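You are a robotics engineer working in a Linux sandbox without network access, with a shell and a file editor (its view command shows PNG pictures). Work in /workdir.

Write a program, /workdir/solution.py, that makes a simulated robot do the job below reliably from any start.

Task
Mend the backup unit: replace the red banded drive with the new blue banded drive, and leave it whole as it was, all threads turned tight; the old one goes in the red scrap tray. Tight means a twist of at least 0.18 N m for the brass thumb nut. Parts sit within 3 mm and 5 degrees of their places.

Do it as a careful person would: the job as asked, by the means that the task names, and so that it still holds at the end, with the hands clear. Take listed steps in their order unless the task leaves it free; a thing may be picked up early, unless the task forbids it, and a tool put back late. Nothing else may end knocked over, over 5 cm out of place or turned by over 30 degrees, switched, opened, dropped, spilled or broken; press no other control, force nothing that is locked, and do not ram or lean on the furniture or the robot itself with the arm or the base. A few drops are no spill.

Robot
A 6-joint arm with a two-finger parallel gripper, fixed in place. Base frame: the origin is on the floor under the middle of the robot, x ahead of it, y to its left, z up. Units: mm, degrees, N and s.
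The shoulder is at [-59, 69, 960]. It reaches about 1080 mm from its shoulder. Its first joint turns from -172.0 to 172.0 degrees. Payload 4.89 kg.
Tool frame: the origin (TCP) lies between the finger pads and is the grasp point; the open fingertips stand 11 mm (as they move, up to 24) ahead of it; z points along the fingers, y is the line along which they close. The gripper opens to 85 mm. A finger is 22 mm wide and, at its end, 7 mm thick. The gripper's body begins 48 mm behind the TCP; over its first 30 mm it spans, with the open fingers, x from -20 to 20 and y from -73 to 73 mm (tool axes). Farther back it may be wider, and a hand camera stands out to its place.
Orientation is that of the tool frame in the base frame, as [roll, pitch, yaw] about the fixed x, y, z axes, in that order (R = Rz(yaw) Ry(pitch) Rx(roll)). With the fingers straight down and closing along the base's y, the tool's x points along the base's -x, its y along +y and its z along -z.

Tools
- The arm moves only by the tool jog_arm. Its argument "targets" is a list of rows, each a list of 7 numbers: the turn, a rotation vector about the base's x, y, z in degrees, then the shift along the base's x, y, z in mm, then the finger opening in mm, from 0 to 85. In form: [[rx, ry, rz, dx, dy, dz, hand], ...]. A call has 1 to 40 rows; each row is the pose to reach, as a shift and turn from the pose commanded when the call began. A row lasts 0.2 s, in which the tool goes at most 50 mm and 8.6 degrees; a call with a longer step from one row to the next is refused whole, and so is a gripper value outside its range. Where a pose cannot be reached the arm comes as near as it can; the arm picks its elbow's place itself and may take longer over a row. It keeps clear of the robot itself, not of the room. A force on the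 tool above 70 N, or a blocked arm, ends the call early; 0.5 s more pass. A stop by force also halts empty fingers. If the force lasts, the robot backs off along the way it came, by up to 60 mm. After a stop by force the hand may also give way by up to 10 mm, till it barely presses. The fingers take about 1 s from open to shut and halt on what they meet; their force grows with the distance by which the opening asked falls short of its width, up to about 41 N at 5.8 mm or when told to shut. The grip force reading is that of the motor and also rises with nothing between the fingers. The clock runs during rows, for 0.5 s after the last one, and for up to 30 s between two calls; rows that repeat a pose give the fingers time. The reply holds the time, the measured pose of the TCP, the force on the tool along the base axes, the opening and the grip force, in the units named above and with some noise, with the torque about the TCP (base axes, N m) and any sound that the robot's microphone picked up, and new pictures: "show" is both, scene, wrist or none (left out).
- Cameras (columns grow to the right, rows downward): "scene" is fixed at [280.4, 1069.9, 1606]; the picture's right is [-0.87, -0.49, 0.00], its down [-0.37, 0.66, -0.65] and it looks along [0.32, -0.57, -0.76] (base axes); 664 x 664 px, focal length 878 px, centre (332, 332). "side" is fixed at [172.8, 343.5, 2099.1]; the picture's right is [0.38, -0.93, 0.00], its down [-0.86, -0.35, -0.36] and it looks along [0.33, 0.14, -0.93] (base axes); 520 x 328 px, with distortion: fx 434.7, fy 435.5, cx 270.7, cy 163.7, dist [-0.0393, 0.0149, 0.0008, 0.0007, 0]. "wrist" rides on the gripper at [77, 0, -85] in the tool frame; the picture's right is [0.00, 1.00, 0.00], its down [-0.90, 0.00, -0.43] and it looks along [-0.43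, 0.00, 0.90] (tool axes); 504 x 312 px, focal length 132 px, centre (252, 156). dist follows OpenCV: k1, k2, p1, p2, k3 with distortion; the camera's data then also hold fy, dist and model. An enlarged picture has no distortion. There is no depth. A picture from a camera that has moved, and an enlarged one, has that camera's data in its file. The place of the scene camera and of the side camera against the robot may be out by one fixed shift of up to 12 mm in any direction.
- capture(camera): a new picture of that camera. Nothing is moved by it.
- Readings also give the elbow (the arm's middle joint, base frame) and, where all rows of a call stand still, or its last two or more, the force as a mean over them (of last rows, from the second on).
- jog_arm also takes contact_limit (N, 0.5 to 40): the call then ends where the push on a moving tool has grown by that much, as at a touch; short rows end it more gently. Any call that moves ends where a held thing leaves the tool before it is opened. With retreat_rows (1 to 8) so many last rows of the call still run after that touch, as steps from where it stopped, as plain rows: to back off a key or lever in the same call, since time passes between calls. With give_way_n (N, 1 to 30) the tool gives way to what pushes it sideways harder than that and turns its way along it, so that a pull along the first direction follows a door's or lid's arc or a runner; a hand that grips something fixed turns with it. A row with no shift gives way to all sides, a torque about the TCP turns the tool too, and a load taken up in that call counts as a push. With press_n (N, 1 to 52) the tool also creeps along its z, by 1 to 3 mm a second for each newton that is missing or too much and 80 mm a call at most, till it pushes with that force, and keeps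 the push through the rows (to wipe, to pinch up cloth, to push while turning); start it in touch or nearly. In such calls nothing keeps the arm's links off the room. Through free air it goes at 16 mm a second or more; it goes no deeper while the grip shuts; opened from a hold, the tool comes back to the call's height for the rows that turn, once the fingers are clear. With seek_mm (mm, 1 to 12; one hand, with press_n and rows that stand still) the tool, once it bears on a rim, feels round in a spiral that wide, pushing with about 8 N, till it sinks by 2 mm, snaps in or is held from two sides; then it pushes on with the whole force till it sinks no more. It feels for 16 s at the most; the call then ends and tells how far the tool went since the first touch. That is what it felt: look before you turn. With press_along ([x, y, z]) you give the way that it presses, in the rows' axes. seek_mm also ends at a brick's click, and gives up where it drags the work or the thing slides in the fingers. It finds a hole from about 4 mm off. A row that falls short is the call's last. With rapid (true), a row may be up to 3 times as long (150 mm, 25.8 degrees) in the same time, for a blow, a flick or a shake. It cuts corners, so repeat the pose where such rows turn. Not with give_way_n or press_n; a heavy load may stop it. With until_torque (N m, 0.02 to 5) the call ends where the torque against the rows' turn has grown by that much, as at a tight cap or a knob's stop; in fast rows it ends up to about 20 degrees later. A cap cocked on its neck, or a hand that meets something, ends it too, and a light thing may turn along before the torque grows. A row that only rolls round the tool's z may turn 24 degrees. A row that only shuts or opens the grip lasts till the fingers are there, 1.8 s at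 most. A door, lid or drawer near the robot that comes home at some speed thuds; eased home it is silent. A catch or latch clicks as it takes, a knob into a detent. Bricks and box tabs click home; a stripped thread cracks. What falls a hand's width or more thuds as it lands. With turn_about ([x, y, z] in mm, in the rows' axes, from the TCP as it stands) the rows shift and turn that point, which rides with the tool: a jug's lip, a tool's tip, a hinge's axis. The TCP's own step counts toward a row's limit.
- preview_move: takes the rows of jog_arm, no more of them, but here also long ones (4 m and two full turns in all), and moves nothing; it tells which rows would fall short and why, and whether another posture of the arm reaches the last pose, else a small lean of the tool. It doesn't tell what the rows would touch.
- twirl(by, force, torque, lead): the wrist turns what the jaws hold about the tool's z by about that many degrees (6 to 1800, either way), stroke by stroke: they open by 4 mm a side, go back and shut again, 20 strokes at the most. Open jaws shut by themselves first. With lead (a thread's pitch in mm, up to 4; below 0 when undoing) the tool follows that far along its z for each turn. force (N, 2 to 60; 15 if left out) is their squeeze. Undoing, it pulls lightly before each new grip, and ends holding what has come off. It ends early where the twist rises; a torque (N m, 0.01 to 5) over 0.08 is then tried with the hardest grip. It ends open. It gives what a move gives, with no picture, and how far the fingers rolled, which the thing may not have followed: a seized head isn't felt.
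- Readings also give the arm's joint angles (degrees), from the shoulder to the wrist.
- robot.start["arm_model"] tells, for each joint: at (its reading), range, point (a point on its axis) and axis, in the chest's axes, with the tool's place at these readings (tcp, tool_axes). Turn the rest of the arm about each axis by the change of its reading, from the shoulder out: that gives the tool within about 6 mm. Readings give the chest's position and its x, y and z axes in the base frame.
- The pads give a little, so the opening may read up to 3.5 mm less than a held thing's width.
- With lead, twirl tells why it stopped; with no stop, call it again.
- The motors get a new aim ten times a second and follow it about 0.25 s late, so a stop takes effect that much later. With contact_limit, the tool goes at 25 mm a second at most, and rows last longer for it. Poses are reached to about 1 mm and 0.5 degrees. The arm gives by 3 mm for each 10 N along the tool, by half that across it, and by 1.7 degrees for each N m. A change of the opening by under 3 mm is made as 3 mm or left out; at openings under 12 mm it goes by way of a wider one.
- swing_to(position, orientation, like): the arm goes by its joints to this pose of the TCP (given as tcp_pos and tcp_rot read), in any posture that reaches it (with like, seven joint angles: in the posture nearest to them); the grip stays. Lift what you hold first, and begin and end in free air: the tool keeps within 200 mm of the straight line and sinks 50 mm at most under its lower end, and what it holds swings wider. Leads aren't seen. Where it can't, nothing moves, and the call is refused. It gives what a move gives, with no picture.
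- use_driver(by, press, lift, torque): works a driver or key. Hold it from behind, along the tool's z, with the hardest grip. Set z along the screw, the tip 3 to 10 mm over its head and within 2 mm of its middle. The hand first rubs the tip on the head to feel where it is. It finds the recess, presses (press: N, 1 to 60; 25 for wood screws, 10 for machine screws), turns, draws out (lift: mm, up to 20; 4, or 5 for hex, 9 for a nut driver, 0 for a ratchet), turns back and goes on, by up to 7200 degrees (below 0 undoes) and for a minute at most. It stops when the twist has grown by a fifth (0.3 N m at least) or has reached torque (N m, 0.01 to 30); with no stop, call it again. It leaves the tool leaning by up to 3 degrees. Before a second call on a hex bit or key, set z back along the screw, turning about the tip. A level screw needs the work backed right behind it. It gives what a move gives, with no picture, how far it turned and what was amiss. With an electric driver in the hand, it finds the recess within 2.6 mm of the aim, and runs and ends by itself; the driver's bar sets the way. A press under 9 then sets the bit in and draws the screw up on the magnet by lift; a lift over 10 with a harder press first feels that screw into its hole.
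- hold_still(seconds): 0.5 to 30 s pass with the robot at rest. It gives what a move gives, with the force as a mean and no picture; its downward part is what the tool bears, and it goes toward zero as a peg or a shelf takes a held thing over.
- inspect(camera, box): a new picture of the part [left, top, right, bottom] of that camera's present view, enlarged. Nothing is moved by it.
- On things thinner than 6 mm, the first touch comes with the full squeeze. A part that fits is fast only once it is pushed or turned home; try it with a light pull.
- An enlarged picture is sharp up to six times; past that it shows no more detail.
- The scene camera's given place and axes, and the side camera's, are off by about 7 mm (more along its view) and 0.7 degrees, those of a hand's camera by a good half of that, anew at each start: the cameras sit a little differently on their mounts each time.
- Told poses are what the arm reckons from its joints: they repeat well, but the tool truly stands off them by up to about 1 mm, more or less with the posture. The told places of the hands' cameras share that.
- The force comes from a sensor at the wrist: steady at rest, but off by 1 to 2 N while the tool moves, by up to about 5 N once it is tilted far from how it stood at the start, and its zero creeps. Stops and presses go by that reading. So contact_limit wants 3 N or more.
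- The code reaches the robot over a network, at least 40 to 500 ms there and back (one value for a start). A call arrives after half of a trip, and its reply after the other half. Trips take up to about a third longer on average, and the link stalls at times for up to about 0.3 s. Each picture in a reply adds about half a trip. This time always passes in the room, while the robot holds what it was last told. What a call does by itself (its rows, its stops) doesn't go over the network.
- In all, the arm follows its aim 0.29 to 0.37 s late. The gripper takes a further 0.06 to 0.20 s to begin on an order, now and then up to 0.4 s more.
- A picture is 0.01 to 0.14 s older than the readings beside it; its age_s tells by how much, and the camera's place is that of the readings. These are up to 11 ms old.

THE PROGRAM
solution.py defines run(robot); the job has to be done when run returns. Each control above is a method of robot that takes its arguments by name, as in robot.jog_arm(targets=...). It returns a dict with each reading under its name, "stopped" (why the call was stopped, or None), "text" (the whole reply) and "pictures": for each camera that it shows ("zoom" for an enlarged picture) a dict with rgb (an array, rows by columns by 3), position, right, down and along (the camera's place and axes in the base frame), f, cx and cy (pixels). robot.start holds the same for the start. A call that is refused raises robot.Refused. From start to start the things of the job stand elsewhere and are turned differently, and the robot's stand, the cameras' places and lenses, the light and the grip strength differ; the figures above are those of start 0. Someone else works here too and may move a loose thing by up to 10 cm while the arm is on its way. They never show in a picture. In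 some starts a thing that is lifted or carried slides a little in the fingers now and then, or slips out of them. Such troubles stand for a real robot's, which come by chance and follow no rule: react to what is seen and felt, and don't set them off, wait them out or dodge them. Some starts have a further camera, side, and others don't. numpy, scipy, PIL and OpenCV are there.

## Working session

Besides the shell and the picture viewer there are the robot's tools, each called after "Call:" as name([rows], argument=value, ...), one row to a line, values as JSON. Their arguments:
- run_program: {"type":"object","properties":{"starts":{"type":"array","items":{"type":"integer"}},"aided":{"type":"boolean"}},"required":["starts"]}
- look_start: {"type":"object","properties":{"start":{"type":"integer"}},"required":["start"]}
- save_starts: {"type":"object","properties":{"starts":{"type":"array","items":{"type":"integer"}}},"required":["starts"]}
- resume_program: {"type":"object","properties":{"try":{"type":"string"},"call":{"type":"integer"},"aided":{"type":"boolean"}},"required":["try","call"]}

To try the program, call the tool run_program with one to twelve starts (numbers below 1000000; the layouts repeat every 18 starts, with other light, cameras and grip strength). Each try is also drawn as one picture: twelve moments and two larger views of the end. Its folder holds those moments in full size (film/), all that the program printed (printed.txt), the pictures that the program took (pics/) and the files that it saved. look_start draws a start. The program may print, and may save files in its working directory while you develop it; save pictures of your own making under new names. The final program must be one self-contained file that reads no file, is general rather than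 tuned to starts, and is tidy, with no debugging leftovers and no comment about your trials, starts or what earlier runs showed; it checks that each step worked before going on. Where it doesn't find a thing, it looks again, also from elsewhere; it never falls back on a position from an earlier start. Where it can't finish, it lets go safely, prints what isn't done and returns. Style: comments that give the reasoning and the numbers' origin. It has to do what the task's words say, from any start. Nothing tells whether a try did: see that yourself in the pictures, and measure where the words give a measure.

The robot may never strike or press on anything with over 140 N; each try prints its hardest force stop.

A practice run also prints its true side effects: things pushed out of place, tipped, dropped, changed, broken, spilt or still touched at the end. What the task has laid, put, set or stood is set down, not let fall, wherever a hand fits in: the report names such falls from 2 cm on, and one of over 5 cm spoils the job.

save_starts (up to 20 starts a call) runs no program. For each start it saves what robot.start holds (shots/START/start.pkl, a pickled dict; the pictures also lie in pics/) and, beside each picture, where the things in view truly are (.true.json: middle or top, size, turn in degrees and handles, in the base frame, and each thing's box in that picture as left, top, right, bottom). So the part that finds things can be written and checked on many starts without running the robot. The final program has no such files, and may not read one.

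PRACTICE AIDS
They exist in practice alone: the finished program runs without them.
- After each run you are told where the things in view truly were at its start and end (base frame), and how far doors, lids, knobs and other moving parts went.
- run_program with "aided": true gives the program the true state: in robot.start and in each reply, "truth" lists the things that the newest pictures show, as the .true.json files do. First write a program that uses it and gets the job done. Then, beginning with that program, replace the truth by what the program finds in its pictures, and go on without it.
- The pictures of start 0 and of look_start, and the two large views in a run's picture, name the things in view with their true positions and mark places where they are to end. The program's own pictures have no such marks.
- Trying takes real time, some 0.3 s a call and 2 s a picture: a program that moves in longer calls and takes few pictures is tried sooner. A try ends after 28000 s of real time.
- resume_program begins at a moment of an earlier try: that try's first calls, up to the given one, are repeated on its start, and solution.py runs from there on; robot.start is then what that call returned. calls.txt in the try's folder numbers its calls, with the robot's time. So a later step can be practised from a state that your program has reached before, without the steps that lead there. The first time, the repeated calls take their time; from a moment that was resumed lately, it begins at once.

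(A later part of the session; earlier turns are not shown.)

```bash
cd /workdir && cat src/50_arm.py src/60_eyes.py src/75_wrench.py
```

```text
# ---------------------------------------------------------------- the arm

def line(start, goal, step, twist=None):
    """Poses from start to goal, at most `step` mm and 8 degrees apart. `twist` picks the
    way round for the turn about the tool's own axis."""
    tip = swing(start.R[:, 2], goal.R[:, 2])
    roll = heading(((turn(tip) @ start.R).T @ goal.R)[:, 0])
    if twist is not None:
        roll = twist + wrap(roll - twist)
    count = int(max(np.linalg.norm(goal.p - start.p) / step, np.hypot(np.linalg.norm(tip), roll) / 8)) + 1
    return [Pose(start.p + k * (goal.p - start.p), turn(k * tip) @ start.R @ turn(k * roll * UP))
            for k in np.arange(1, count + 1) / count]


class Arm:
    """Moves the tool, and keeps the newest readings. `load` is the part in the fingers and
    `hold` the grip on it."""

    def __init__(self, robot):
        self.robot, self.load, self.hold, self.opening, self.heard = robot, None, None, 85.0, ""
        self.note(robot.start)
        model = robot.start["arm_model"]
        points, axes, tcp = vec(*model["point"]), vec(*model["axis"]), vec(*model["tcp"])
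        self.base = points[0] + robot.start["chest position"]
        self.offset = (tcp - points[0]) @ axes[1]      # of the wrist, beside the arm's plane
        self.link = (points[5] - tcp) @ axes[5]        # between the wrist's joints
        self.wrist = (tcp - points[5]) @ axes[6]       # from the wrist to the TCP
        bones = np.cross(points[[3, 4]] - points[[1, 3]], axes[1])
        # In its last few mm the straight elbow makes the arm slow and inexact.
        self.span = np.linalg.norm(bones, axis=1).sum() - 7

    @property
    def load_pose(self):
        return self.pose * self.hold.held

    def note(self, reply):
        rotation = Rotation.from_euler("xyz", reply["tcp_rot"], degrees=True)
        self.pose = Pose(reply["tcp_pos"], rotation.as_matrix())
        self.force = vec(*reply.get("mean force", reply["ft_force"]))
        self.torque = vec(*reply["ft_torque"])
        self.width = reply["grip_width"]
        self.heard += str(reply.get("heard") or "")
        # The pads give by up to 3.5 mm.
        if self.load and self.width < self.hold.width - 4:
            part, self.load = self.load, None
            part.last = self.load_pose
            raise Mishap(f"the {part.name} slipped out of the fingers")
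        return reply

    def rest(self):
        """Lets the arm come to rest, so that the readings hold for the next picture."""
        self.note(self.robot.hold_still(seconds=0.5))

    def wrist_joints(self, pose):
        """The middles of the wrist's three joints, from the tool back to the forearm."""
        last = pose([0, 0, -self.wrist])
        aside = np.degrees(np.arcsin(min(self.offset / np.hypot(*(last - self.base)[:2]), 1)))
        across = bearing(heading(last - self.base) - aside + 90)
        middle = last - self.link * normed(np.cross(pose.R[:, 2], across))
        return np.array([last, middle, middle - self.offset * across])

    def posture(self, pose):
        """How far upper arm and forearm must stretch for a pose, and the last joint's angle."""
        last, middle, first = self.wrist_joints(pose)
        return np.linalg.norm(first - self.base), -heading(pose.R.T @ (middle - last))

    def reaches(self, pose):
        stretch, roll = self.posture(pose)
        return stretch <= self.span and abs(roll) <= 168

    def within_reach(self, pose):
        """The pose, drawn towards the robot as far as needed."""
        inward = bearing(heading(self.base - pose.p))
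        while self.posture(pose)[0] > self.span and (self.base - pose.p) @ inward > 300:
            pose = pose.shifted(2 * inward)
        return pose

    def follow(self, path, origin=None, **options):
        """Runs through the poses, a row each; False if a stop ended it. The rows count from
        `origin`, where the arm was last sent, or else from where it is."""
        origin = origin or self.pose
        for first in range(0, len(path), 40):
            rows, spin = [], np.zeros(3)
            for pose in path[first:first + 40]:
                before, spin = spin, turn_vector(pose.R @ origin.R.T)
                if spin @ before < -90 ** 2:  # go on past half a turn
                    spin *= 1 - 360 / np.linalg.norm(spin)
                rows.append([float(v) for v in (*spin, *(pose.p - origin.p), self.opening)])
            if self.note(self.robot.jog_arm(targets=rows, **options))["stopped"]:
                return False
            origin = pose
        return True

    def way(self, start, goal, step):
        """A line of poses that keeps the last joint within its range."""
        return line(start, goal, step, self.posture(goal)[1] - self.posture(start)[1])

    def go(self, *goals):
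        """A move through free air; slower with a part in the fingers."""
        path = [self.within_reach(pose) for start, goal in zip((self.pose, *goals), goals)
                for pose in self.way(start, goal, 26 if self.load else 42)]
        if not self.follow(path + path[-1:]) or np.linalg.norm(self.pose.p - path[-1].p) > 8:
            raise Mishap("the arm did not get where it was sent")

    def settle(self, goal):
        """Each move ends up to 1 mm off, so the goal is sought up to three times."""
        for _ in range(3):
            self.go(goal)
            miss = self.pose.inv() * goal
            if np.hypot(*(self.pose.p - goal.p)[:2]) < 0.45 and np.abs(turn_vector(miss.R)).max() < 0.35:
                return

    def feel(self, goal, limit, step=5.0):
        """Moves until the force has changed by `limit`; True if the goal was reached."""
        return self.follow(line(self.pose, self.within_reach(goal), step), contact_limit=limit)

    def grip(self, opening):
        self.opening, self.load = opening, None
        self.follow([self.pose])

    def rise_to(self, height):
        if self.pose.p[2] < height - 2:
            self.go(self.pose.shifted((height - self.pose.p[2]) * UP))

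    def travel(self, goal, height):
        """To the goal by way of a safe height of the TCP."""
        self.rise_to(height)
        self.go(goal.shifted(max(height - goal.p[2], 0) * UP))
        if goal.p[2] < height - 1:
            self.go(goal)


@functools.cache
def hand_points(opening):
    """Points all over fingers, links, body and camera, in the tool frame."""
    tip, half = fingertips(opening), opening / 2
    outline = vec((11, half, tip - 38), (11, half, tip), (11, half + 7, tip), (11, half + 14, tip - 38),
                  (18, min(half + 45, 73), -42), (20, 73, -78), (38, 38, -100), (45, 45, -200))
    edge = np.concatenate([np.linspace(a, b, 6, endpoint=False) for a, b in zip(outline, outline[1:])])
    return np.concatenate([edge * (x, y, 1) for x in (-1, 0, 1) for y in (-1, 1)]
                          + [grid((-20, 0, 20), (-30, -15, 0, 15, 30), (-48,)),
                             grid((-64, -42, 42, 64, 81, 98), (-20, 0, 20), (-75, -115))])


def distances(points, things):
    """Each point's distance from the nearest of the things (pose, box); negative inside."""
    local = np.array([(points - pose.p) @ pose.R for pose, _ in things])
    bounds = np.array([box for _, box in things], float)[:, :, None]
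    beyond = np.maximum(bounds[:, 0] - local, local - bounds[:, 1])
    return (np.linalg.norm(np.maximum(beyond, 0), axis=2) + np.minimum(beyond.max(2), 0)).min(0)


# ---------------------------------------------------------------- seeing

def spot_unit(view, heights):
    """The unit's frame from one picture, or None: two brass patches that are the right size
    when put 124 mm apart on a level, with the black handle between them. The drawings in
    the leaflet are smaller than life and so seem to lie lower: the highest find is taken."""
    found = []
    for pair in itertools.combinations(view.patches(Nut.mask(view.rgb)), 2):
        rays = np.array([view.ray(middle) for _, middle, _ in pair])
        if rays[:, 2].max() > -0.3:
            continue
        rays /= -rays[:, 2:]
        nuts = view.pose.p + rays * 2 * STUD / np.linalg.norm(rays[0] - rays[1])
        frame = level(nuts.mean(0) - Nut.mark, heading(nuts[1] - nuts[0]))
        if not heights[0] < frame.p[2] < heights[1]:
            continue
        sizes = [np.sqrt(area) / view.scale(nut) for (area, _, _), nut in zip(pair, nuts)]
        handle, plate = (view.colours(view.project(frame(points))) for points in (
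            grid((-12, 0, 12), (0,), (-6,)), grid((-60, -30, 0, 30, 60), (-34, 34), (LID_TOP,))))
        # The plate is an even grey, but for glare and what the handle hides.
        bright = np.median(plate)
        even = np.mean(np.abs(np.log((plate + 1) / (bright + 1))).max(1) < 0.3)
        if even > 0.65 and handle.mean(1).max() < 0.65 * bright and max(abs(size - 25) for size in sizes) < 8:
            found.append(frame)
    return max(found, key=lambda frame: frame.p[2], default=None)


def spot_nut(view, guess, half):
    """Where the bore of an upright nut lies, within `half` mm of a guess, and how well the
    picture shows it. Only the nut's two rings are sought, as glare can bleach its colour."""
    pose, share = search_shape([view], nut_top_shape, [guess], around(half, 1.0), (3, 3, 6, 0, 0, 0), 0.8)
    return fit_shape([view], bore_shape, pose, (1, 1, 0, 0, 0, 0), (0.6, 0.4))[0].p, share


def crossing(views, pixels):
    """The point nearest to the rays through a pixel of each view, and by how much they miss."""
    rays = [view.ray(pixel) for view, pixel in zip(views, pixels)]
    across = [np.eye(3) - np.outer(ray, ray) for ray in rays]
    point = np.linalg.lstsq(sum(across), sum(m @ view.pose.p for m, view in zip(across, views)),
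                            rcond=None)[0]
    return point, sum(np.linalg.norm(m @ (point - view.pose.p)) for m, view in zip(across, views))


def sightings(views, patches, part):
    """Rough poses for a part from two views: coloured patches that are seen in both and
    have the length of the part's own."""
    found = []
    for pair in itertools.product(*patches):
        middle, miss = crossing(views, [patch[1] for patch in pair])
        lengths = [np.linalg.norm(patch[2][1] - patch[2][0]) / view.scale(middle)
                   for view, patch in zip(views, pair)]
        if miss > 10 or max(abs(length / part.mark_length - 1) for length in lengths) > 0.33:
            continue
        R = np.eye(3)
        if part.mark_axis is not None:
            first, second = pair[0][2], pair[1][2]
            if (first[1] - first[0]) @ (second[1] - second[0]) < 0:
                second = second[::-1]
            along = np.subtract(*(crossing(views, pixels)[0] for pixels in zip(first, second)))
            R = turn((heading(along) - 90 * part.mark_axis) * UP)
            if abs(along[2]) > 14:  # less may be the error of the crossing
                R = turn(swing(R[:, part.mark_axis], along)) @ R
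        found.append(Pose(middle - R @ part.mark, R))
    return found


def identify(views, part, guess):
    """The part's full pose near a rough one, and the share of its outline that is seen."""
    guesses = [guess] + [guess * Pose().turned(rotvec, part.mark) for rotvec in part.turns]
    shifts = grid(*[np.arange(-6, 6.1, 2)] * 3)
    pose, share = search_shape(views, part.shape, guesses, shifts, (4, 4, 4, 8, 8, 8), 1.6, 60)
    # Most often it rests on one of its faces, which fixes two of its turns.
    pose = part.twins(pose)[0]
    nearest = max(np.concatenate([pose.R.T, -pose.R.T]), key=lambda axis: axis[2])
    flat = pose.turned(swing(nearest, UP), pose(part.mark))
    flat, flat_share = fit_shape(views, part.shape, flat, (3, 3, 3, 0, 0, 3))
    return (flat, flat_share) if flat_share > share - 0.04 else (pose, share)


def bare_mat(view, unit):
    """A plan of the bench round the unit, and where on it the mat is bare: the largest
    bright area near the unit that no edge crosses."""
    plan = Plan(view, unit.shifted(MAT * UP), 480, 4.0)
    log = cv2.GaussianBlur(np.log(plan.rgb + 20), (0, 0), 1.0)
    slope = np.linalg.norm([*np.gradient(log, axis=(0, 1))], axis=0).max(-1)
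    bare = plan.seen & (slope < 0.022) & (plan.rgb.min(-1) > 110)
    labels = cv2.connectedComponents(np.uint8(bare), connectivity=4)[1]
    near = np.hypot(*(np.indices(bare.shape) - plan.n)) * plan.step < 260
    return plan, np.uint8(bare & (labels == np.argmax(np.bincount(labels[near & bare], minlength=1))))


class Eyes:
    """The hand camera. Its pose is taken from the tool's, so that what it measures is right
    in the very readings that the arm is steered by."""

    def __init__(self, arm):
        self.arm, self.lens = arm, arm.robot.start["pictures"]["wrist"]
        self.mount = self.told = arm.pose.inv() * told_camera(self.lens)
        self.gains = white_balance(self.lens["rgb"])

    def wide(self):
        self.arm.rest()
        picture = self.arm.robot.capture(camera="wrist")["pictures"]["wrist"]
        self.gains = white_balance(picture["rgb"])
        return View(picture, self.arm.pose * self.mount, self.gains)

    def look(self, points, margin):
        """An enlarged picture that shows the points with `margin` mm round them."""
        self.arm.rest()
        lens = View(self.lens, self.arm.pose * self.mount, 1.0)
        points = np.atleast_2d(points)
        pixels, margin = lens.project(points), margin * lens.scale(points.mean(0))
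        low, high = pixels.min(0) - margin, pixels.max(0) + margin
        # Sharp up to six times. Whole steps keep the picture's proportions.
        steps = np.clip(np.ceil(((high - low) / lens.size).max() * 24), 4, 24)
        size = lens.size * steps / 24
        low = np.clip(np.round((low + high - size) / 2), 0, lens.size - size)
        reply = self.arm.robot.inspect(camera="wrist", box=[int(v) for v in (*low, *(low + size))])
        return View(reply["pictures"]["zoom"], lens.pose, self.gains)

    def calibrate(self, seen, unit):
        """Corrects the mount so that all sightings (tool pose, stud, view, pixel, weight) of
        the two nuts agree; returns the unit's frame and the largest miss in mm."""
        def misses(x):
            mount, frame = self.told.nudged(x[:6]), level(unit.p + x[6:9], unit.yaw + x[9])
            found = []
            for tool, stud, view, pixel, weight in seen:
                view.pose, nut = tool * mount, frame([stud, 0, 0])
                found += list(weight * (view.project(nut) - pixel) / view.scale(nut))
            # A sighting is good to 0.15 mm; the mount as told, to 4 mm and 0.4 degrees.
            return np.concatenate([found, 0.15 * x[:3] / 4, 0.15 * x[3:6] / 0.4])

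        fit = least_squares(misses, np.zeros(10), loss="soft_l1", f_scale=0.3)
        self.mount = self.told.nudged(fit.x[:6])
        return level(unit.p + fit.x[6:9], unit.yaw + fit.x[9]), np.abs(fit.fun[:-6]).max()

    def confirm(self, part, pose, spread, shifts, hidden=0):
        """The part's pose if it is seen near the given one, else None. A share of its outline
        may be `hidden`."""
        view = self.look(part.corners(pose), 10)
        guesses = [pose.turned(yaw * UP) for yaw in ((0, -2, 2) if spread[5] else (0,))]
        pose, share = search_shape([view], part.shape, guesses, shifts, spread)
        return pose if share >= part.agree - hidden else None

    def in_hand(self):
        """Measures how the load sits between the fingers. Where it is not made out, the
        last measure stands."""
        arm, part = self.arm, self.arm.load
        points = part.corners(arm.load_pose)
        view = self.look(np.concatenate([points, points - 12 * UP]), 4)
        # The fit is made in a frame at the pads, with y along the closing line and z up.
        across = arm.pose.R[:, 1]
        along = normed(np.cross(across, UP))
        frame = Pose(arm.pose(arm.hold.pads), np.array([along, across, np.cross(along, across)]).T)
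        view.pose, pose = frame.inv() * view.pose, frame.inv() * arm.load_pose
        swivels = sorted(range(-16, 17, 2), key=abs)
        guesses = [pose.turned((0, swivel, 0), np.zeros(3)) for swivel in swivels]
        shifts = grid(np.arange(-7.5, 7.6, 1.5), (0,), np.arange(-12, 4, 1.5))
        pose, share = search_shape([view], part.shape, guesses, shifts, part.play)
        if share >= part.agree - 0.1:  # the fingers hide some of it
            arm.hold = Grip(arm.pose.inv() * frame * pose, arm.hold.width)


class Wrench:
    """The fingers round a nut, turning it by strokes about its stud. Where the arm cannot
    reach with the fingers straight down, the hand leans towards the robot and the strokes
    are shorter. `side` is the camera's heading, and `height` that of the nut's top as the
    fingers take it, over its place when tight."""

    def __init__(self, arm, nut, top):
        self.arm, self.nut, self.top = arm, nut, top
        inward = heading(arm.base - top)
        for self.lean in (0, -20, -25, -30):
            sides = [side for side in inward + np.arange(-180, 181, 4) if arm.reaches(self.tool(side, 12))]
            run = max(np.split(sides, np.flatnonzero(np.diff(sides) > 5) + 1), key=len)
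            if len(run) > 25 and arm.reaches(self.tool(run.mean(), 45)):
                break
        else:
            raise Unfinished("a thumb nut is out of reach")
        self.low, self.middle, self.high = run[0] + 2, run.mean(), run[-1] - 2
        self.side, self.height = self.middle, 1.0
        self.lead = PITCH * (self.high - self.low) / 360   # of a whole stroke
        self.hover = self.tool(self.middle, 32)

    def tool(self, side, height):
        return self.nut.grasp(level(self.top + height * UP, side + 180), 1, self.lean)

    def enter(self, height):
        """From the hover down round the nut."""
        self.side, self.height = self.middle, height
        if not self.arm.feel(self.tool(self.side, height), 8):
            raise Mishap("the fingers met something beside the thumb nut")
        self.arm.settle(self.tool(self.side, height))

    def leave(self):
        self.stroke(self.middle, self.height, shut=False)
        self.arm.go(self.hover)

    def stroke(self, side, height, shut, pace=23, **options):
        """Shuts or opens the fingers, then turns the hand; False if a stop ended it. The rows
        are reckoned from the planned poses, so that errors do not add up over the strokes."""
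        arm = self.arm
        arm.opening = 0 if shut else NUT_OPENING
        # A row may roll the upright tool by 24 degrees, but turn a leaning one only by 8.6.
        count = int(abs(side - self.side) / (8.4 if self.lean else pace)) + 2
        path = [self.tool(*step) for step in np.linspace((self.side, self.height), (side, height), count)]
        whole = arm.follow(path, origin=path[0], **options)
        self.side = side if whole else self.middle + wrap(heading(arm.pose.R[:, 0]) - self.middle)
        self.height = height
        if shut and abs(arm.width - self.nut.widths[1]) > 3:
            raise Mishap("the fingers did not close on the thumb nut")
        return whole

    def undo(self):
        """Turns the nut until it is free, and returns the grip on it."""
        arm = self.arm
        for count in range(1, int(12 / self.lead)):
            self.stroke(self.low, min(self.height, THREAD + 1), shut=False)
            grip = Grip(self.tool(self.low, self.height).inv() * Pose(self.top + THREAD * UP), self.nut.widths[1])
            self.stroke(self.high, self.height + self.lead, shut=True)
            if self.height > THREAD - 1 and count % round(1 / self.lead) == 0 and self.comes_up():
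                self.stroke(self.middle if self.lean else self.high, self.height, shut=True)
                return grip
        raise Unfinished("a thumb nut does not come off")

    def comes_up(self):
        """Tries the nut with a light pull. Each step of 2.7 mm pulls with about 9 N at one that
        still holds, and the unit lifts at 17 N. The last turn of the thread has 2 mm of play."""
        height = self.height
        for pull in (2.7, 5.4):
            before = self.arm.pose.p[2]
            self.stroke(self.high, height + pull, shut=True)
            if self.arm.pose.p[2] < before + 1.5:
                self.stroke(self.high, height, shut=True)
                return False
        return True

    def run_down(self):
        """Turns the nut down until it bears. Slow rows keep the overshoot of the stop small.
        In a leaning stroke the torque reading drifts by up to 0.12 N m."""
        height = self.height
        for _ in range(int(11 / self.lead)):
            self.stroke(self.high, height, shut=False)
            # The hand sinks 1 mm more than the thread, which presses the nut on with 3 N.
            if not self.stroke(self.low, height - self.lead - 1, shut=True, pace=11,
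                               until_torque=0.18 if self.lean else 0.1):
                return
            height = max(height - self.lead, 2)

    def twist(self):
        """The torque reading about the stud's axis."""
        arm = self.arm
        return arm.torque[2] + np.cross(arm.pose.p - self.top, arm.force)[2] / 1000

    def tighten(self):
        """Turns the nut on by steps of 4 degrees, each of which adds about 0.05 N m. The reading
        wavers by 0.03 N m, so two steps are averaged and twice the torque asked is aimed at;
        not far above that the pads ride over the knurl."""
        self.stroke(self.middle + 45, self.height, shut=False)
        rest, last, best = self.twist(), 0.0, 0.0
        for _ in range(24):
            self.stroke(self.side - 4, self.height, shut=True)
            before, last = last, self.twist() - rest
            best = max(best, (before + last) / 2)
            if best >= 2 * TIGHT:
                break
        # What the reading still shows when the fingers are open was drift.
        self.stroke(self.side, self.height, shut=False)
        if best - max(self.twist() - rest, 0) < 1.5 * TIGHT:
            raise Mishap("the thumb nut does not get tight")
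```

```bash
cd /workdir && cat src/70_bench.py
```

```text
# ---------------------------------------------------------------- handling parts

class Bench:
    """Finds, takes, carries and sets down parts."""

    def __init__(self, robot):
        self.robot, self.arm = robot, Arm(robot)
        self.eyes = Eyes(self.arm)
        self.nuts, self.lid, self.bar = [Nut(), Nut()], Lid(), Bar()
        self.old, self.new = Drive("red banded drive", redness, 76), Drive("blue banded drive", blueness, 36)
        self.fitted, self.tray = [Drive("fitted drive", blueness, 0) for _ in SLOTS], Tray()
        self.parts = [self.lid, self.bar, *self.nuts, self.old, self.new, *self.fitted, self.tray]
        self.unit = self.slot = self.stand = self.mat = None
        self.spots, self.viewpoints = {}, itertools.cycle((20, 70, 160, 115))
        self.tried = []   # tool poses in which the last part was reached for in vain

    def z(self, height):
        """The height in the base frame of one in the unit's."""
        return self.unit.p[2] + height

    def travel(self, goal):
        """Moves the empty hand, with its lowest point 15 mm over the unit."""
        tools = self.arm.pose, *line(self.arm.pose, goal, 1000)
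        self.arm.travel(goal, self.z(15) - min((hand_points(0) @ tool.R[2]).min() for tool in tools))

    def look_down(self, point, height, side=90):
        """Puts the camera over a point, with the TCP at a height in the unit's frame. The hand
        stays over the board and the mat in front of it, where nothing tall stands."""
        place = self.unit.inv()(point) - 65 * bearing(side)
        place = np.clip(place, (-300, BACK + 60, height), (300, 300, height))
        self.travel(self.arm.within_reach(self.unit * Pose(place, hand(side))))

    # Finding a part that was moved or has fallen.

    def locate(self, part):
        part.pose = part.pose or self.search(part)
        return part.pose

    def search(self, part):
        """Looks for a part round its last place, then all over the bench. Each place is
        seen from three sides, since the unit may hide the part and glare may bleach it."""
        last = part.last or self.unit

        def distance(point):
            return np.linalg.norm((point - last.p)[:2])

        first = self.unit(np.clip(self.unit.inv()(last.p), (-280, -20, 0), (280, 300, 0)))
        places = sorted(self.unit(grid(range(-280, 281, 140), (-20, 180), (0,))), key=distance)
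        seen, done = [], [other.pose(part.mark) for other in self.parts if other.pose and type(other) is type(part)]

        def is_new(guess):
            x, y, z = self.unit.inv()(guess(part.mark))
            on_bench = abs(x) < 380 and BACK + 20 < y < 340 and MAT - 12 < z < 70
            return on_bench and all(np.linalg.norm(guess(part.mark) - point) > 8 for point in done)

        for place, offset in itertools.product([first] + places, ((-80, 50, 0), (80, 50, 0), (0, -70, 0))):
            self.look_down(place + self.unit.R @ offset, 110)
            view = self.eyes.look(place + (MAT + 40) * UP, 170)
            latest = view, self.marks(view, part)
            guesses = [guess for earlier in seen[-4:] for guess in sightings(*zip(earlier, latest), part)]
            seen.append(latest)
            guesses.sort(key=lambda guess: distance(guess.p))
            for guess in itertools.islice(filter(is_new, [last] * (len(seen) == 4) + guesses), 2):
                done.append(guess(part.mark))
                pose = self.examine(part, guess)
                if pose:
                    return max(part.twins(pose), key=lambda twin: np.trace(last.R.T @ twin.R))
        raise Unfinished(f"the {part.name} is not to be found")

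    def marks(self, view, part):
        """The patches of a view that may be the part's: as they are, and with the other things of
        its colour blanked out with 4 mm to spare, down to 26 mm, under which a drive is grey."""
        mask = np.uint8(part.mask(view.rgb))
        whole = view.patches(mask, 40)
        for other in self.parts:
            if other.pose and other.colour is part.colour:
                points = np.maximum(other.corners(Pose()), (-np.inf, -np.inf, -26))
                outline = view.project(other.pose(corners(points.min(0) - 4, points.max(0) + 4)))
                cv2.fillConvexPoly(mask, cv2.convexHull(np.int32(outline)), 0)
        # The part may touch the yellow line on the mat, which a disc of 8 mm does not fit into.
        size = round(8 * view.f / (view.pose.p[2] - self.z(MAT)))
        disc = cv2.getStructuringElement(cv2.MORPH_ELLIPSE, (size, size))
        stout = cv2.morphologyEx(cv2.morphologyEx(mask, cv2.MORPH_CLOSE, disc), cv2.MORPH_OPEN, disc)
        return whole + view.patches(mask, 40) + view.patches(stout, 40)

    def examine(self, part, guess):
        """The part's pose from two close looks at what may be the part, or None. The looks are
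        from other sides each time, so that a mistake is not made twice."""
        views, aside = [], 48 * bearing(self.unit.yaw + next(self.viewpoints))
        for place in (guess.p + aside, guess.p - aside):
            self.look_down(place, max(guess.p[2] - self.z(0) + 70, 40))
            views.append(self.eyes.look(guess(part.mark), part.size))
        pose, share = identify(views, part, guess)
        # It must rest on something, and not be a thing that is known already. With all its
        # turns to choose from, a shape finds chance edges for up to 0.55 of its outline.
        bulk = part.bulk(pose)
        rests = distances(bulk, self.obstacles(part)).min() < 9 and bulk[:, 2].min() > self.z(MAT - 9)
        known = any(other.pose and np.linalg.norm(pose(part.mark) - other.pose(part.mark)) < 10
                    for other in self.parts if type(other) is type(part))
        return pose if share > 0.62 and rests and not known else None

    # Choosing a grip.

    def obstacles(self, part):
        """What the hand must keep off while it handles a part, as (pose, box)."""
        boxes = [((-600, -600, MAT - 50), (600, 600, MAT)), ((-300, -180, MAT), (300, 70, BOARD)),
                 ((-600, -600, MAT), (600, BACK, 120)), ((-80, -48, MAT), (80, 48, BASE_TOP))]
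        boxes += [((x - 4, -4, BASE_TOP), (x + 4, 4, STUD_TIP)) for x in (-STUD, STUD)]
        # Low brackets hold the unit's corners.
        boxes += [((x - 15, y - 15, MAT), (x + 15, y + 15, BOARD + 8)) for x, y in corners((-73, -41), (73, 41))]
        things = [(self.unit, box) for box in boxes]
        things += [(other.pose, box) for other in self.parts if other.pose and other is not part
                   for box in other.solids]
        if self.stand:
            things.append((self.stand, ((-11, -41, -100), (11, 41, -70))))
        return things

    def cost(self, part, grip, tool, things):
        """What speaks against holding a part with the tool so: leaning (more so with the camera
        underneath), turning the wrist, lack of room, and having tried much the same before.
        Infinite where the hand does not fit, or where the arm could not lift the part free."""
        arm, lean = self.arm, 180 - tool.tilt
        if lean > 50 or not (arm.reaches(tool) and arm.reaches(tool.shifted(part.free_at * UP))):
            return np.inf
        points = np.concatenate([hand_points(grip.width), hand_points(grip.opening)])
        room, low = distances(tool(points), things), points[:, 2] > grip.pads[2] - 8
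        # The wrist's joints are about 60 mm in radius.
        tips, rest = room[low].min(), min(room[~low].min(), distances(arm.wrist_joints(tool), things).min() - 60)
        if tips < -1.5 or rest < 2:
            return np.inf
        alike = sum(np.linalg.norm(tool.p - other.p) < 25 and np.linalg.norm(turn_vector(tool.R @ other.R.T)) < 22
                    for other in self.tried)
        return (lean / 8 + 3 * max(-tool.R[2, 0], 0) + max(4 - tips, 0) + max(10 - rest, 0) + 6 * alike
                + abs(arm.posture(tool)[1] - arm.posture(arm.pose)[1]) / 150)

    def choose(self, part, pose, grips, goals):
        """The cheapest (grip, goal) from lists of (grip, cost) and (goal, cost), or None.
        Turning the part from its present pose costs a little too."""
        things, best, least = self.obstacles(part), None, np.inf
        goals = [(goal, cost + np.linalg.norm(turn_vector(goal.R @ pose.R.T)) / 60) for goal, cost in goals]
        for (grip, first), (goal, second) in itertools.product(sorted(grips, key=lambda grip: grip[1]), goals):
            if first + second < least:
                total = first + second + self.cost(part, grip, part.let_down(grip, goal)[-1], things)
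                if total < least:
                    best, least = (grip, goal), total
        return best

    # Taking and carrying.

    def fetch(self, part, goals):
        """Takes a part so that it can be brought to one of the goals. One that has fallen may
        first have to be set down another way up."""
        for _ in range(4):
            if self.take(part, goals):
                return
            self.park()
        raise Mishap(f"the {part.name} cannot be turned the right way up")

    def take(self, part, goals):
        """Grips a part, wherever it now is, and lifts it; True if the grip suits a goal."""
        arm = self.arm
        pose = self.locate(part)
        part.pose, part.last = None, pose   # if anything goes wrong it has to be sought anew
        things = self.obstacles(part)
        grips = [(grip, cost + self.cost(part, grip, grip.tool(pose), things)) for grip, cost in part.grips(pose)]
        direct = self.choose(part, pose, grips, goals)
        plan = direct or self.choose(part, pose, grips, self.rests(part))
        if not plan:
            self.drag(part, pose)
            raise Mishap(f"the open hand could not get at the {part.name}")
        grip = plan[0]
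        self.tried.append(grip.tool(pose))
        pose = self.approach(part, pose, grip)
        tool = grip.tool(pose)
        arm.go(grip.hover(pose, 22))
        if not arm.feel(tool, 8):
            raise Mishap(f"the fingers met something beside the {part.name}")
        # The pads square the part and bring it to their middle; along them it stays as seen.
        offset = (arm.pose.inv() * tool).p * (1, 0, 1)
        arm.grip(0)
        if abs(arm.width - grip.width) > 3:
            raise Mishap(f"the fingers did not close on the {part.name}")
        self.lift(part, Grip(grip.held.shifted(offset), grip.width))
        self.tried.clear()
        return bool(direct)

    def drag(self, part, pose):
        """Draws a part to where it can be gripped, with the shut fingertips pressed on its top:
        under 10 N the rubber holds it much better than the floor does."""
        arm, things, bulk = self.arm, self.obstacles(part), part.bulk(pose)
        grips, shut = part.grips(pose)[::4], Grip(Pose(), 0)
        # No point of it may be drawn into something, or deeper than it seems to be already.
        least = np.minimum(distances(bulk + 3 * UP, things), 0) - 1.5

        def hardship(shift):
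            if any(np.any(distances(bulk + 3 * UP + k * shift, things) < least) for k in (0.25, 0.5, 0.75, 1)):
                return np.inf
            costs = [cost + self.cost(part, grip, grip.tool(pose.shifted(shift)), things) for grip, cost in grips]
            return np.linalg.norm(shift) / 20 + min(costs, default=np.inf)

        def awkwardness(tool):
            return sum(self.cost(part, shut, tool.shifted(k * shift), things) for k in (0, 0.5, 1))

        shift = min((length * bearing(way) for length, way in grid((20, 40, 70, 110), range(0, 360, 30))), key=hardship)
        top = max(bulk, key=lambda point: point[2] - np.linalg.norm((point - bulk.mean(0))[:2]) / 2)
        tool = min((poke(top, hand(*turns)) for turns in grid(range(0, 360, 30), range(-45, 46, 15))), key=awkwardness)
        if hardship(shift) + awkwardness(tool) == np.inf:
            return
        arm.opening = 0
        self.tried.append(tool)
        self.travel(tool.shifted(20 * UP))
        if not arm.feel(tool.shifted(-10 * UP), 4, step=2.5):
            start = arm.pose
            arm.follow([start] * 4 + line(start, start.shifted(shift), 5), press_n=10, press_along=[0, 0, -1])
            part.last = pose.shifted(arm.pose.p - start.p)
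        arm.go(arm.pose.shifted(25 * UP))

    def approach(self, part, pose, grip):
        """Brings the open hand over a part and returns the part's pose. It is looked at twice
        on the way down, since it may have been moved."""
        arm, tool = self.arm, grip.hover(pose, 40)
        arm.opening = grip.opening
        # Down to 105 mm over the mat, the fingertips pass above the tallest parked part.
        self.travel(arm.within_reach(tool.shifted(max(self.z(MAT + 105) - tool.p[2], 0) * UP)))
        tip = 3 * (abs(wrap(pose.tilt, 90)) > 1)   # on one of its faces it lies level
        for height in (25, None):
            pose = self.eyes.confirm(part, pose, (3, 3, 1, tip, tip, 3), around(4, 1.0), hidden=0.15)
            if not pose:
                raise Mishap(f"the {part.name} is not where it was")
            if height and not arm.feel(grip.hover(pose, height), 8):
                raise Mishap(f"the hand met something over the {part.name}")
        return pose

    def lift(self, part, grip):
        """Draws the gripped part straight up until it is free."""
        arm, start = self.arm, self.arm.pose
        arm.load, arm.hold = part, grip
        part.pose, part.last = None, arm.load_pose
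        if not any(arm.feel(start.shifted(part.free_at * UP), part.pull) for _ in range(2)):
            arm.feel(start, 6)
            self.release(None)
            raise Mishap(f"the {part.name} does not come free")
        self.eyes.in_hand()

    def route(self, goal):
        """Level poses 16 mm apart, from the tool's to over the goal. The load leaves and meets
        the board from the front, and is turned and taken across in the lane: what slips out
        there knocks nothing over and is easily picked up."""
        arm = self.arm
        stops = [arm.pose, goal.shifted((arm.pose.p[2] - goal.p[2]) * UP)]
        if np.linalg.norm(stops[0].p - stops[1].p) > 130:
            backs = [self.unit.inv()(arm.load.corners(tool * arm.hold.held))[:, 1].min() for tool in stops]
            stops[1:1] = [tool.shifted((LANE - back) * self.unit.R[:, 1]) for tool, back in zip(stops, backs)]
        return [arm.pose, *(tool for start, end in zip(stops, stops[1:]) if np.any(start.p != end.p)
                            for tool in arm.way(start, end, 16))]

    def carry(self, goal):
        """Takes the load over a pose of the tool, no higher than it must be, so that a part that
        slips out does not fall far: 15 mm over all that is within 13 mm of hand or load."""
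        arm, part, frame = self.arm, self.arm.load, self.unit.inv()
        boxes = np.array([(frame * pose)(corners(*box)) for pose, box in self.obstacles(part)])
        low, high = boxes.min(1)[:, None], boxes.max(1)[:, None]
        body = np.concatenate([hand_points(arm.hold.width), part.bulk(arm.hold.held)])
        joint = 60 * vec((0, 0, -1), (1, 0, -0.5), (-1, 0, -0.5), (0, 1, -0.5), (0, -1, -0.5))

        def height(tool):
            points = frame(np.concatenate([tool(body), *(arm.wrist_joints(tool)[:, None] + joint)]))
            near = np.all((points > low - 13) & (points < high + 13) | (False, False, True), axis=2)
            return tool.p[2] + (high - points)[near, 2].max() + 15

        path = self.route(goal)
        # Twice, as a raised pose may have to be drawn in towards the robot.
        for _ in range(2):
            # The arm cuts corners, so it rises a step early and sinks a step late.
            heights = maximum_filter1d([height(tool) for tool in path], 3)
            path = [arm.within_reach(tool.shifted((z - tool.p[2]) * UP)) for tool, z in zip(path, heights)]
        arm.go(*path)

    def bring(self, goals, lowest):
        """Carries the load over the best of the goals, which is returned, and lowers it gently
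        until its origin is at the height `lowest` or 12 mm over the goal, or until it bears."""
        arm, part = self.arm, self.arm.load
        plan = self.choose(part, arm.load_pose, [(arm.hold, 0)], goals)
        if not plan:
            raise Mishap(f"the {part.name} cannot be brought to its place as it is held")
        target = plan[1]
        self.carry(arm.hold.tool(target))
        arm.feel(arm.hold.tool(target).shifted(max(lowest - target.p[2], 12) * UP), 6)
        return target

    # Setting down.

    def touch_down(self, target):
        """Lowers the load straight down until it bears; returns how far over the target it
        then is. The force reading drifts in motion, so an early stop is tried again."""
        arm = self.arm

        def over():
            return arm.load_pose.p[2] - target.p[2]

        for _ in range(4):
            before = over()
            arm.feel(arm.pose.shifted(-(before + 5) * UP), 4, step=2.5)
            if over() < 2.5:
                break
            if before - over() < 1.5:
                self.eyes.in_hand()   # it may have slid down between the pads
                break
        return over()

    def release(self, pose):
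        """Lets go of the load, which stands in this pose if that is known, and draws the hand up."""
        arm, part = self.arm, self.arm.load
        part.pose, part.last = pose, arm.load_pose
        arm.grip(arm.hold.width + 8)   # any wider, the fingers would rub on the tray's walls
        arm.go(arm.pose.shifted(40 * UP))

    def set_down(self, goals):
        """Sets the load down on a floor; a little short of it where the hand would not fit."""
        arm, part = self.arm, self.arm.load
        raised = [(goal.shifted(short * UP), cost + 8 + 2 * short) for goal, cost in goals for short in (5, 12)]
        target = self.bring(goals + raised, 0)
        if self.touch_down(target) > 4:
            raise Mishap(f"something lies where the {part.name} is to go")
        way = part.let_down(arm.hold, arm.load_pose)
        if len(way) > 1:
            arm.follow(way, contact_limit=20)
        on_face = abs(wrap(target.tilt, 90)) < 1 and target in dict(goals)
        self.release(target.shifted((arm.load_pose.p - target.p) * (1, 1, 0)) if on_face else None)

    def claim_spot(self, part, wish):
        """Gives the part a spot on the bare mat near a wish, with 12 mm of room all round, or
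        with 36 mm for the hand where that can be had."""
        plan, bare = self.mat
        rows, columns = np.indices(bare.shape)
        points = plan.frame(np.dstack([columns - plan.n, rows - plan.n, 0 * rows]) * plan.step)
        half = np.ceil(vec(*part.footprint) / plan.step).astype(int)
        room = cv2.distanceTransform(np.pad(bare, 1), cv2.DIST_L2, 5)[1:-1, 1:-1] * plan.step
        room = cv2.erode(room, np.ones(2 * half[::-1] + 1, np.uint8))
        # The upright hand reaches about 70 mm past the arm's span; 30 of them are kept in store.
        usable = (room > 12) & (np.linalg.norm((points - self.arm.base)[..., :2], axis=2) < self.arm.span + 40)
        score = 1000 * usable + np.minimum(room, 36) - np.linalg.norm(points - wish, axis=2) / 2
        row, column = np.unravel_index(np.argmax(score), bare.shape)
        cv2.rectangle(bare, (column, row) - half, (column, row) + half, 0, -1)
        self.spots[part] = points[row, column]

    def rests(self, part):
        """The goals for setting a part down on its spot on the mat."""
        return part.rests(self.spots[part], self.unit)

    def park(self):
        """Sets the load down on its spot; as it hangs, if the hand can turn it no other way."""
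        arm, part = self.arm, self.arm.load
        hanging = [(part.standing(self.spots[part], turn(yaw * UP) @ arm.load_pose.R), 80) for yaw in range(0, 360, 90)]
        try:
            self.set_down(self.rests(part) + hanging)
        except Mishap:
            if arm.load:   # the spot is at fault: the next attempt takes another
                self.claim_spot(part, self.spots[part])
            raise

    def seat(self, goals, mouth):
        """Puts the load over the studs or into its slot, which it meets with its origin at
        the height `mouth` in the unit's frame. Returns the goal that it has reached."""
        arm, part, mouth = self.arm, self.arm.load, self.z(mouth)
        target = self.bring(goals, mouth + 12)
        if arm.load_pose.p[2] > mouth + 18:
            raise Mishap(f"something is in the way of the {part.name}")
        for _ in range(3):
            self.eyes.in_hand()
            arm.settle(arm.hold.tool(target).shifted((mouth + 2.5 - target.p[2]) * UP))
            for _ in range(3):
                if self.touch_down(target) < 2.5:
                    return target
                if not self.work_in():
                    break
            arm.feel(arm.pose.shifted((mouth + 8 - arm.load_pose.p[2]) * UP), 12)
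        raise Mishap(f"the {part.name} does not go into its place")

    def work_in(self):
        """The load stands on a stud's tip or on the slot's rim. Pressed on with about 7 N, it
        is slid round in widening circles and rocked a little, until it drops; True then."""
        arm = self.arm
        start = sent = arm.pose
        for k in range(30):
            tool = start.shifted((0.6 + 0.06 * k) * bearing(55 * k) - 2.2 * UP)
            tool = tool.turned(0.8 * np.sin(2.3 * k) * UP, arm.load_pose.p)
            arm.follow([tool], origin=sent)
            sent, dropped = tool, arm.pose.p[2] < start.p[2] - 1.4
            if dropped:
                break
        arm.follow([arm.pose], origin=sent)   # takes the strain off
        return dropped
```

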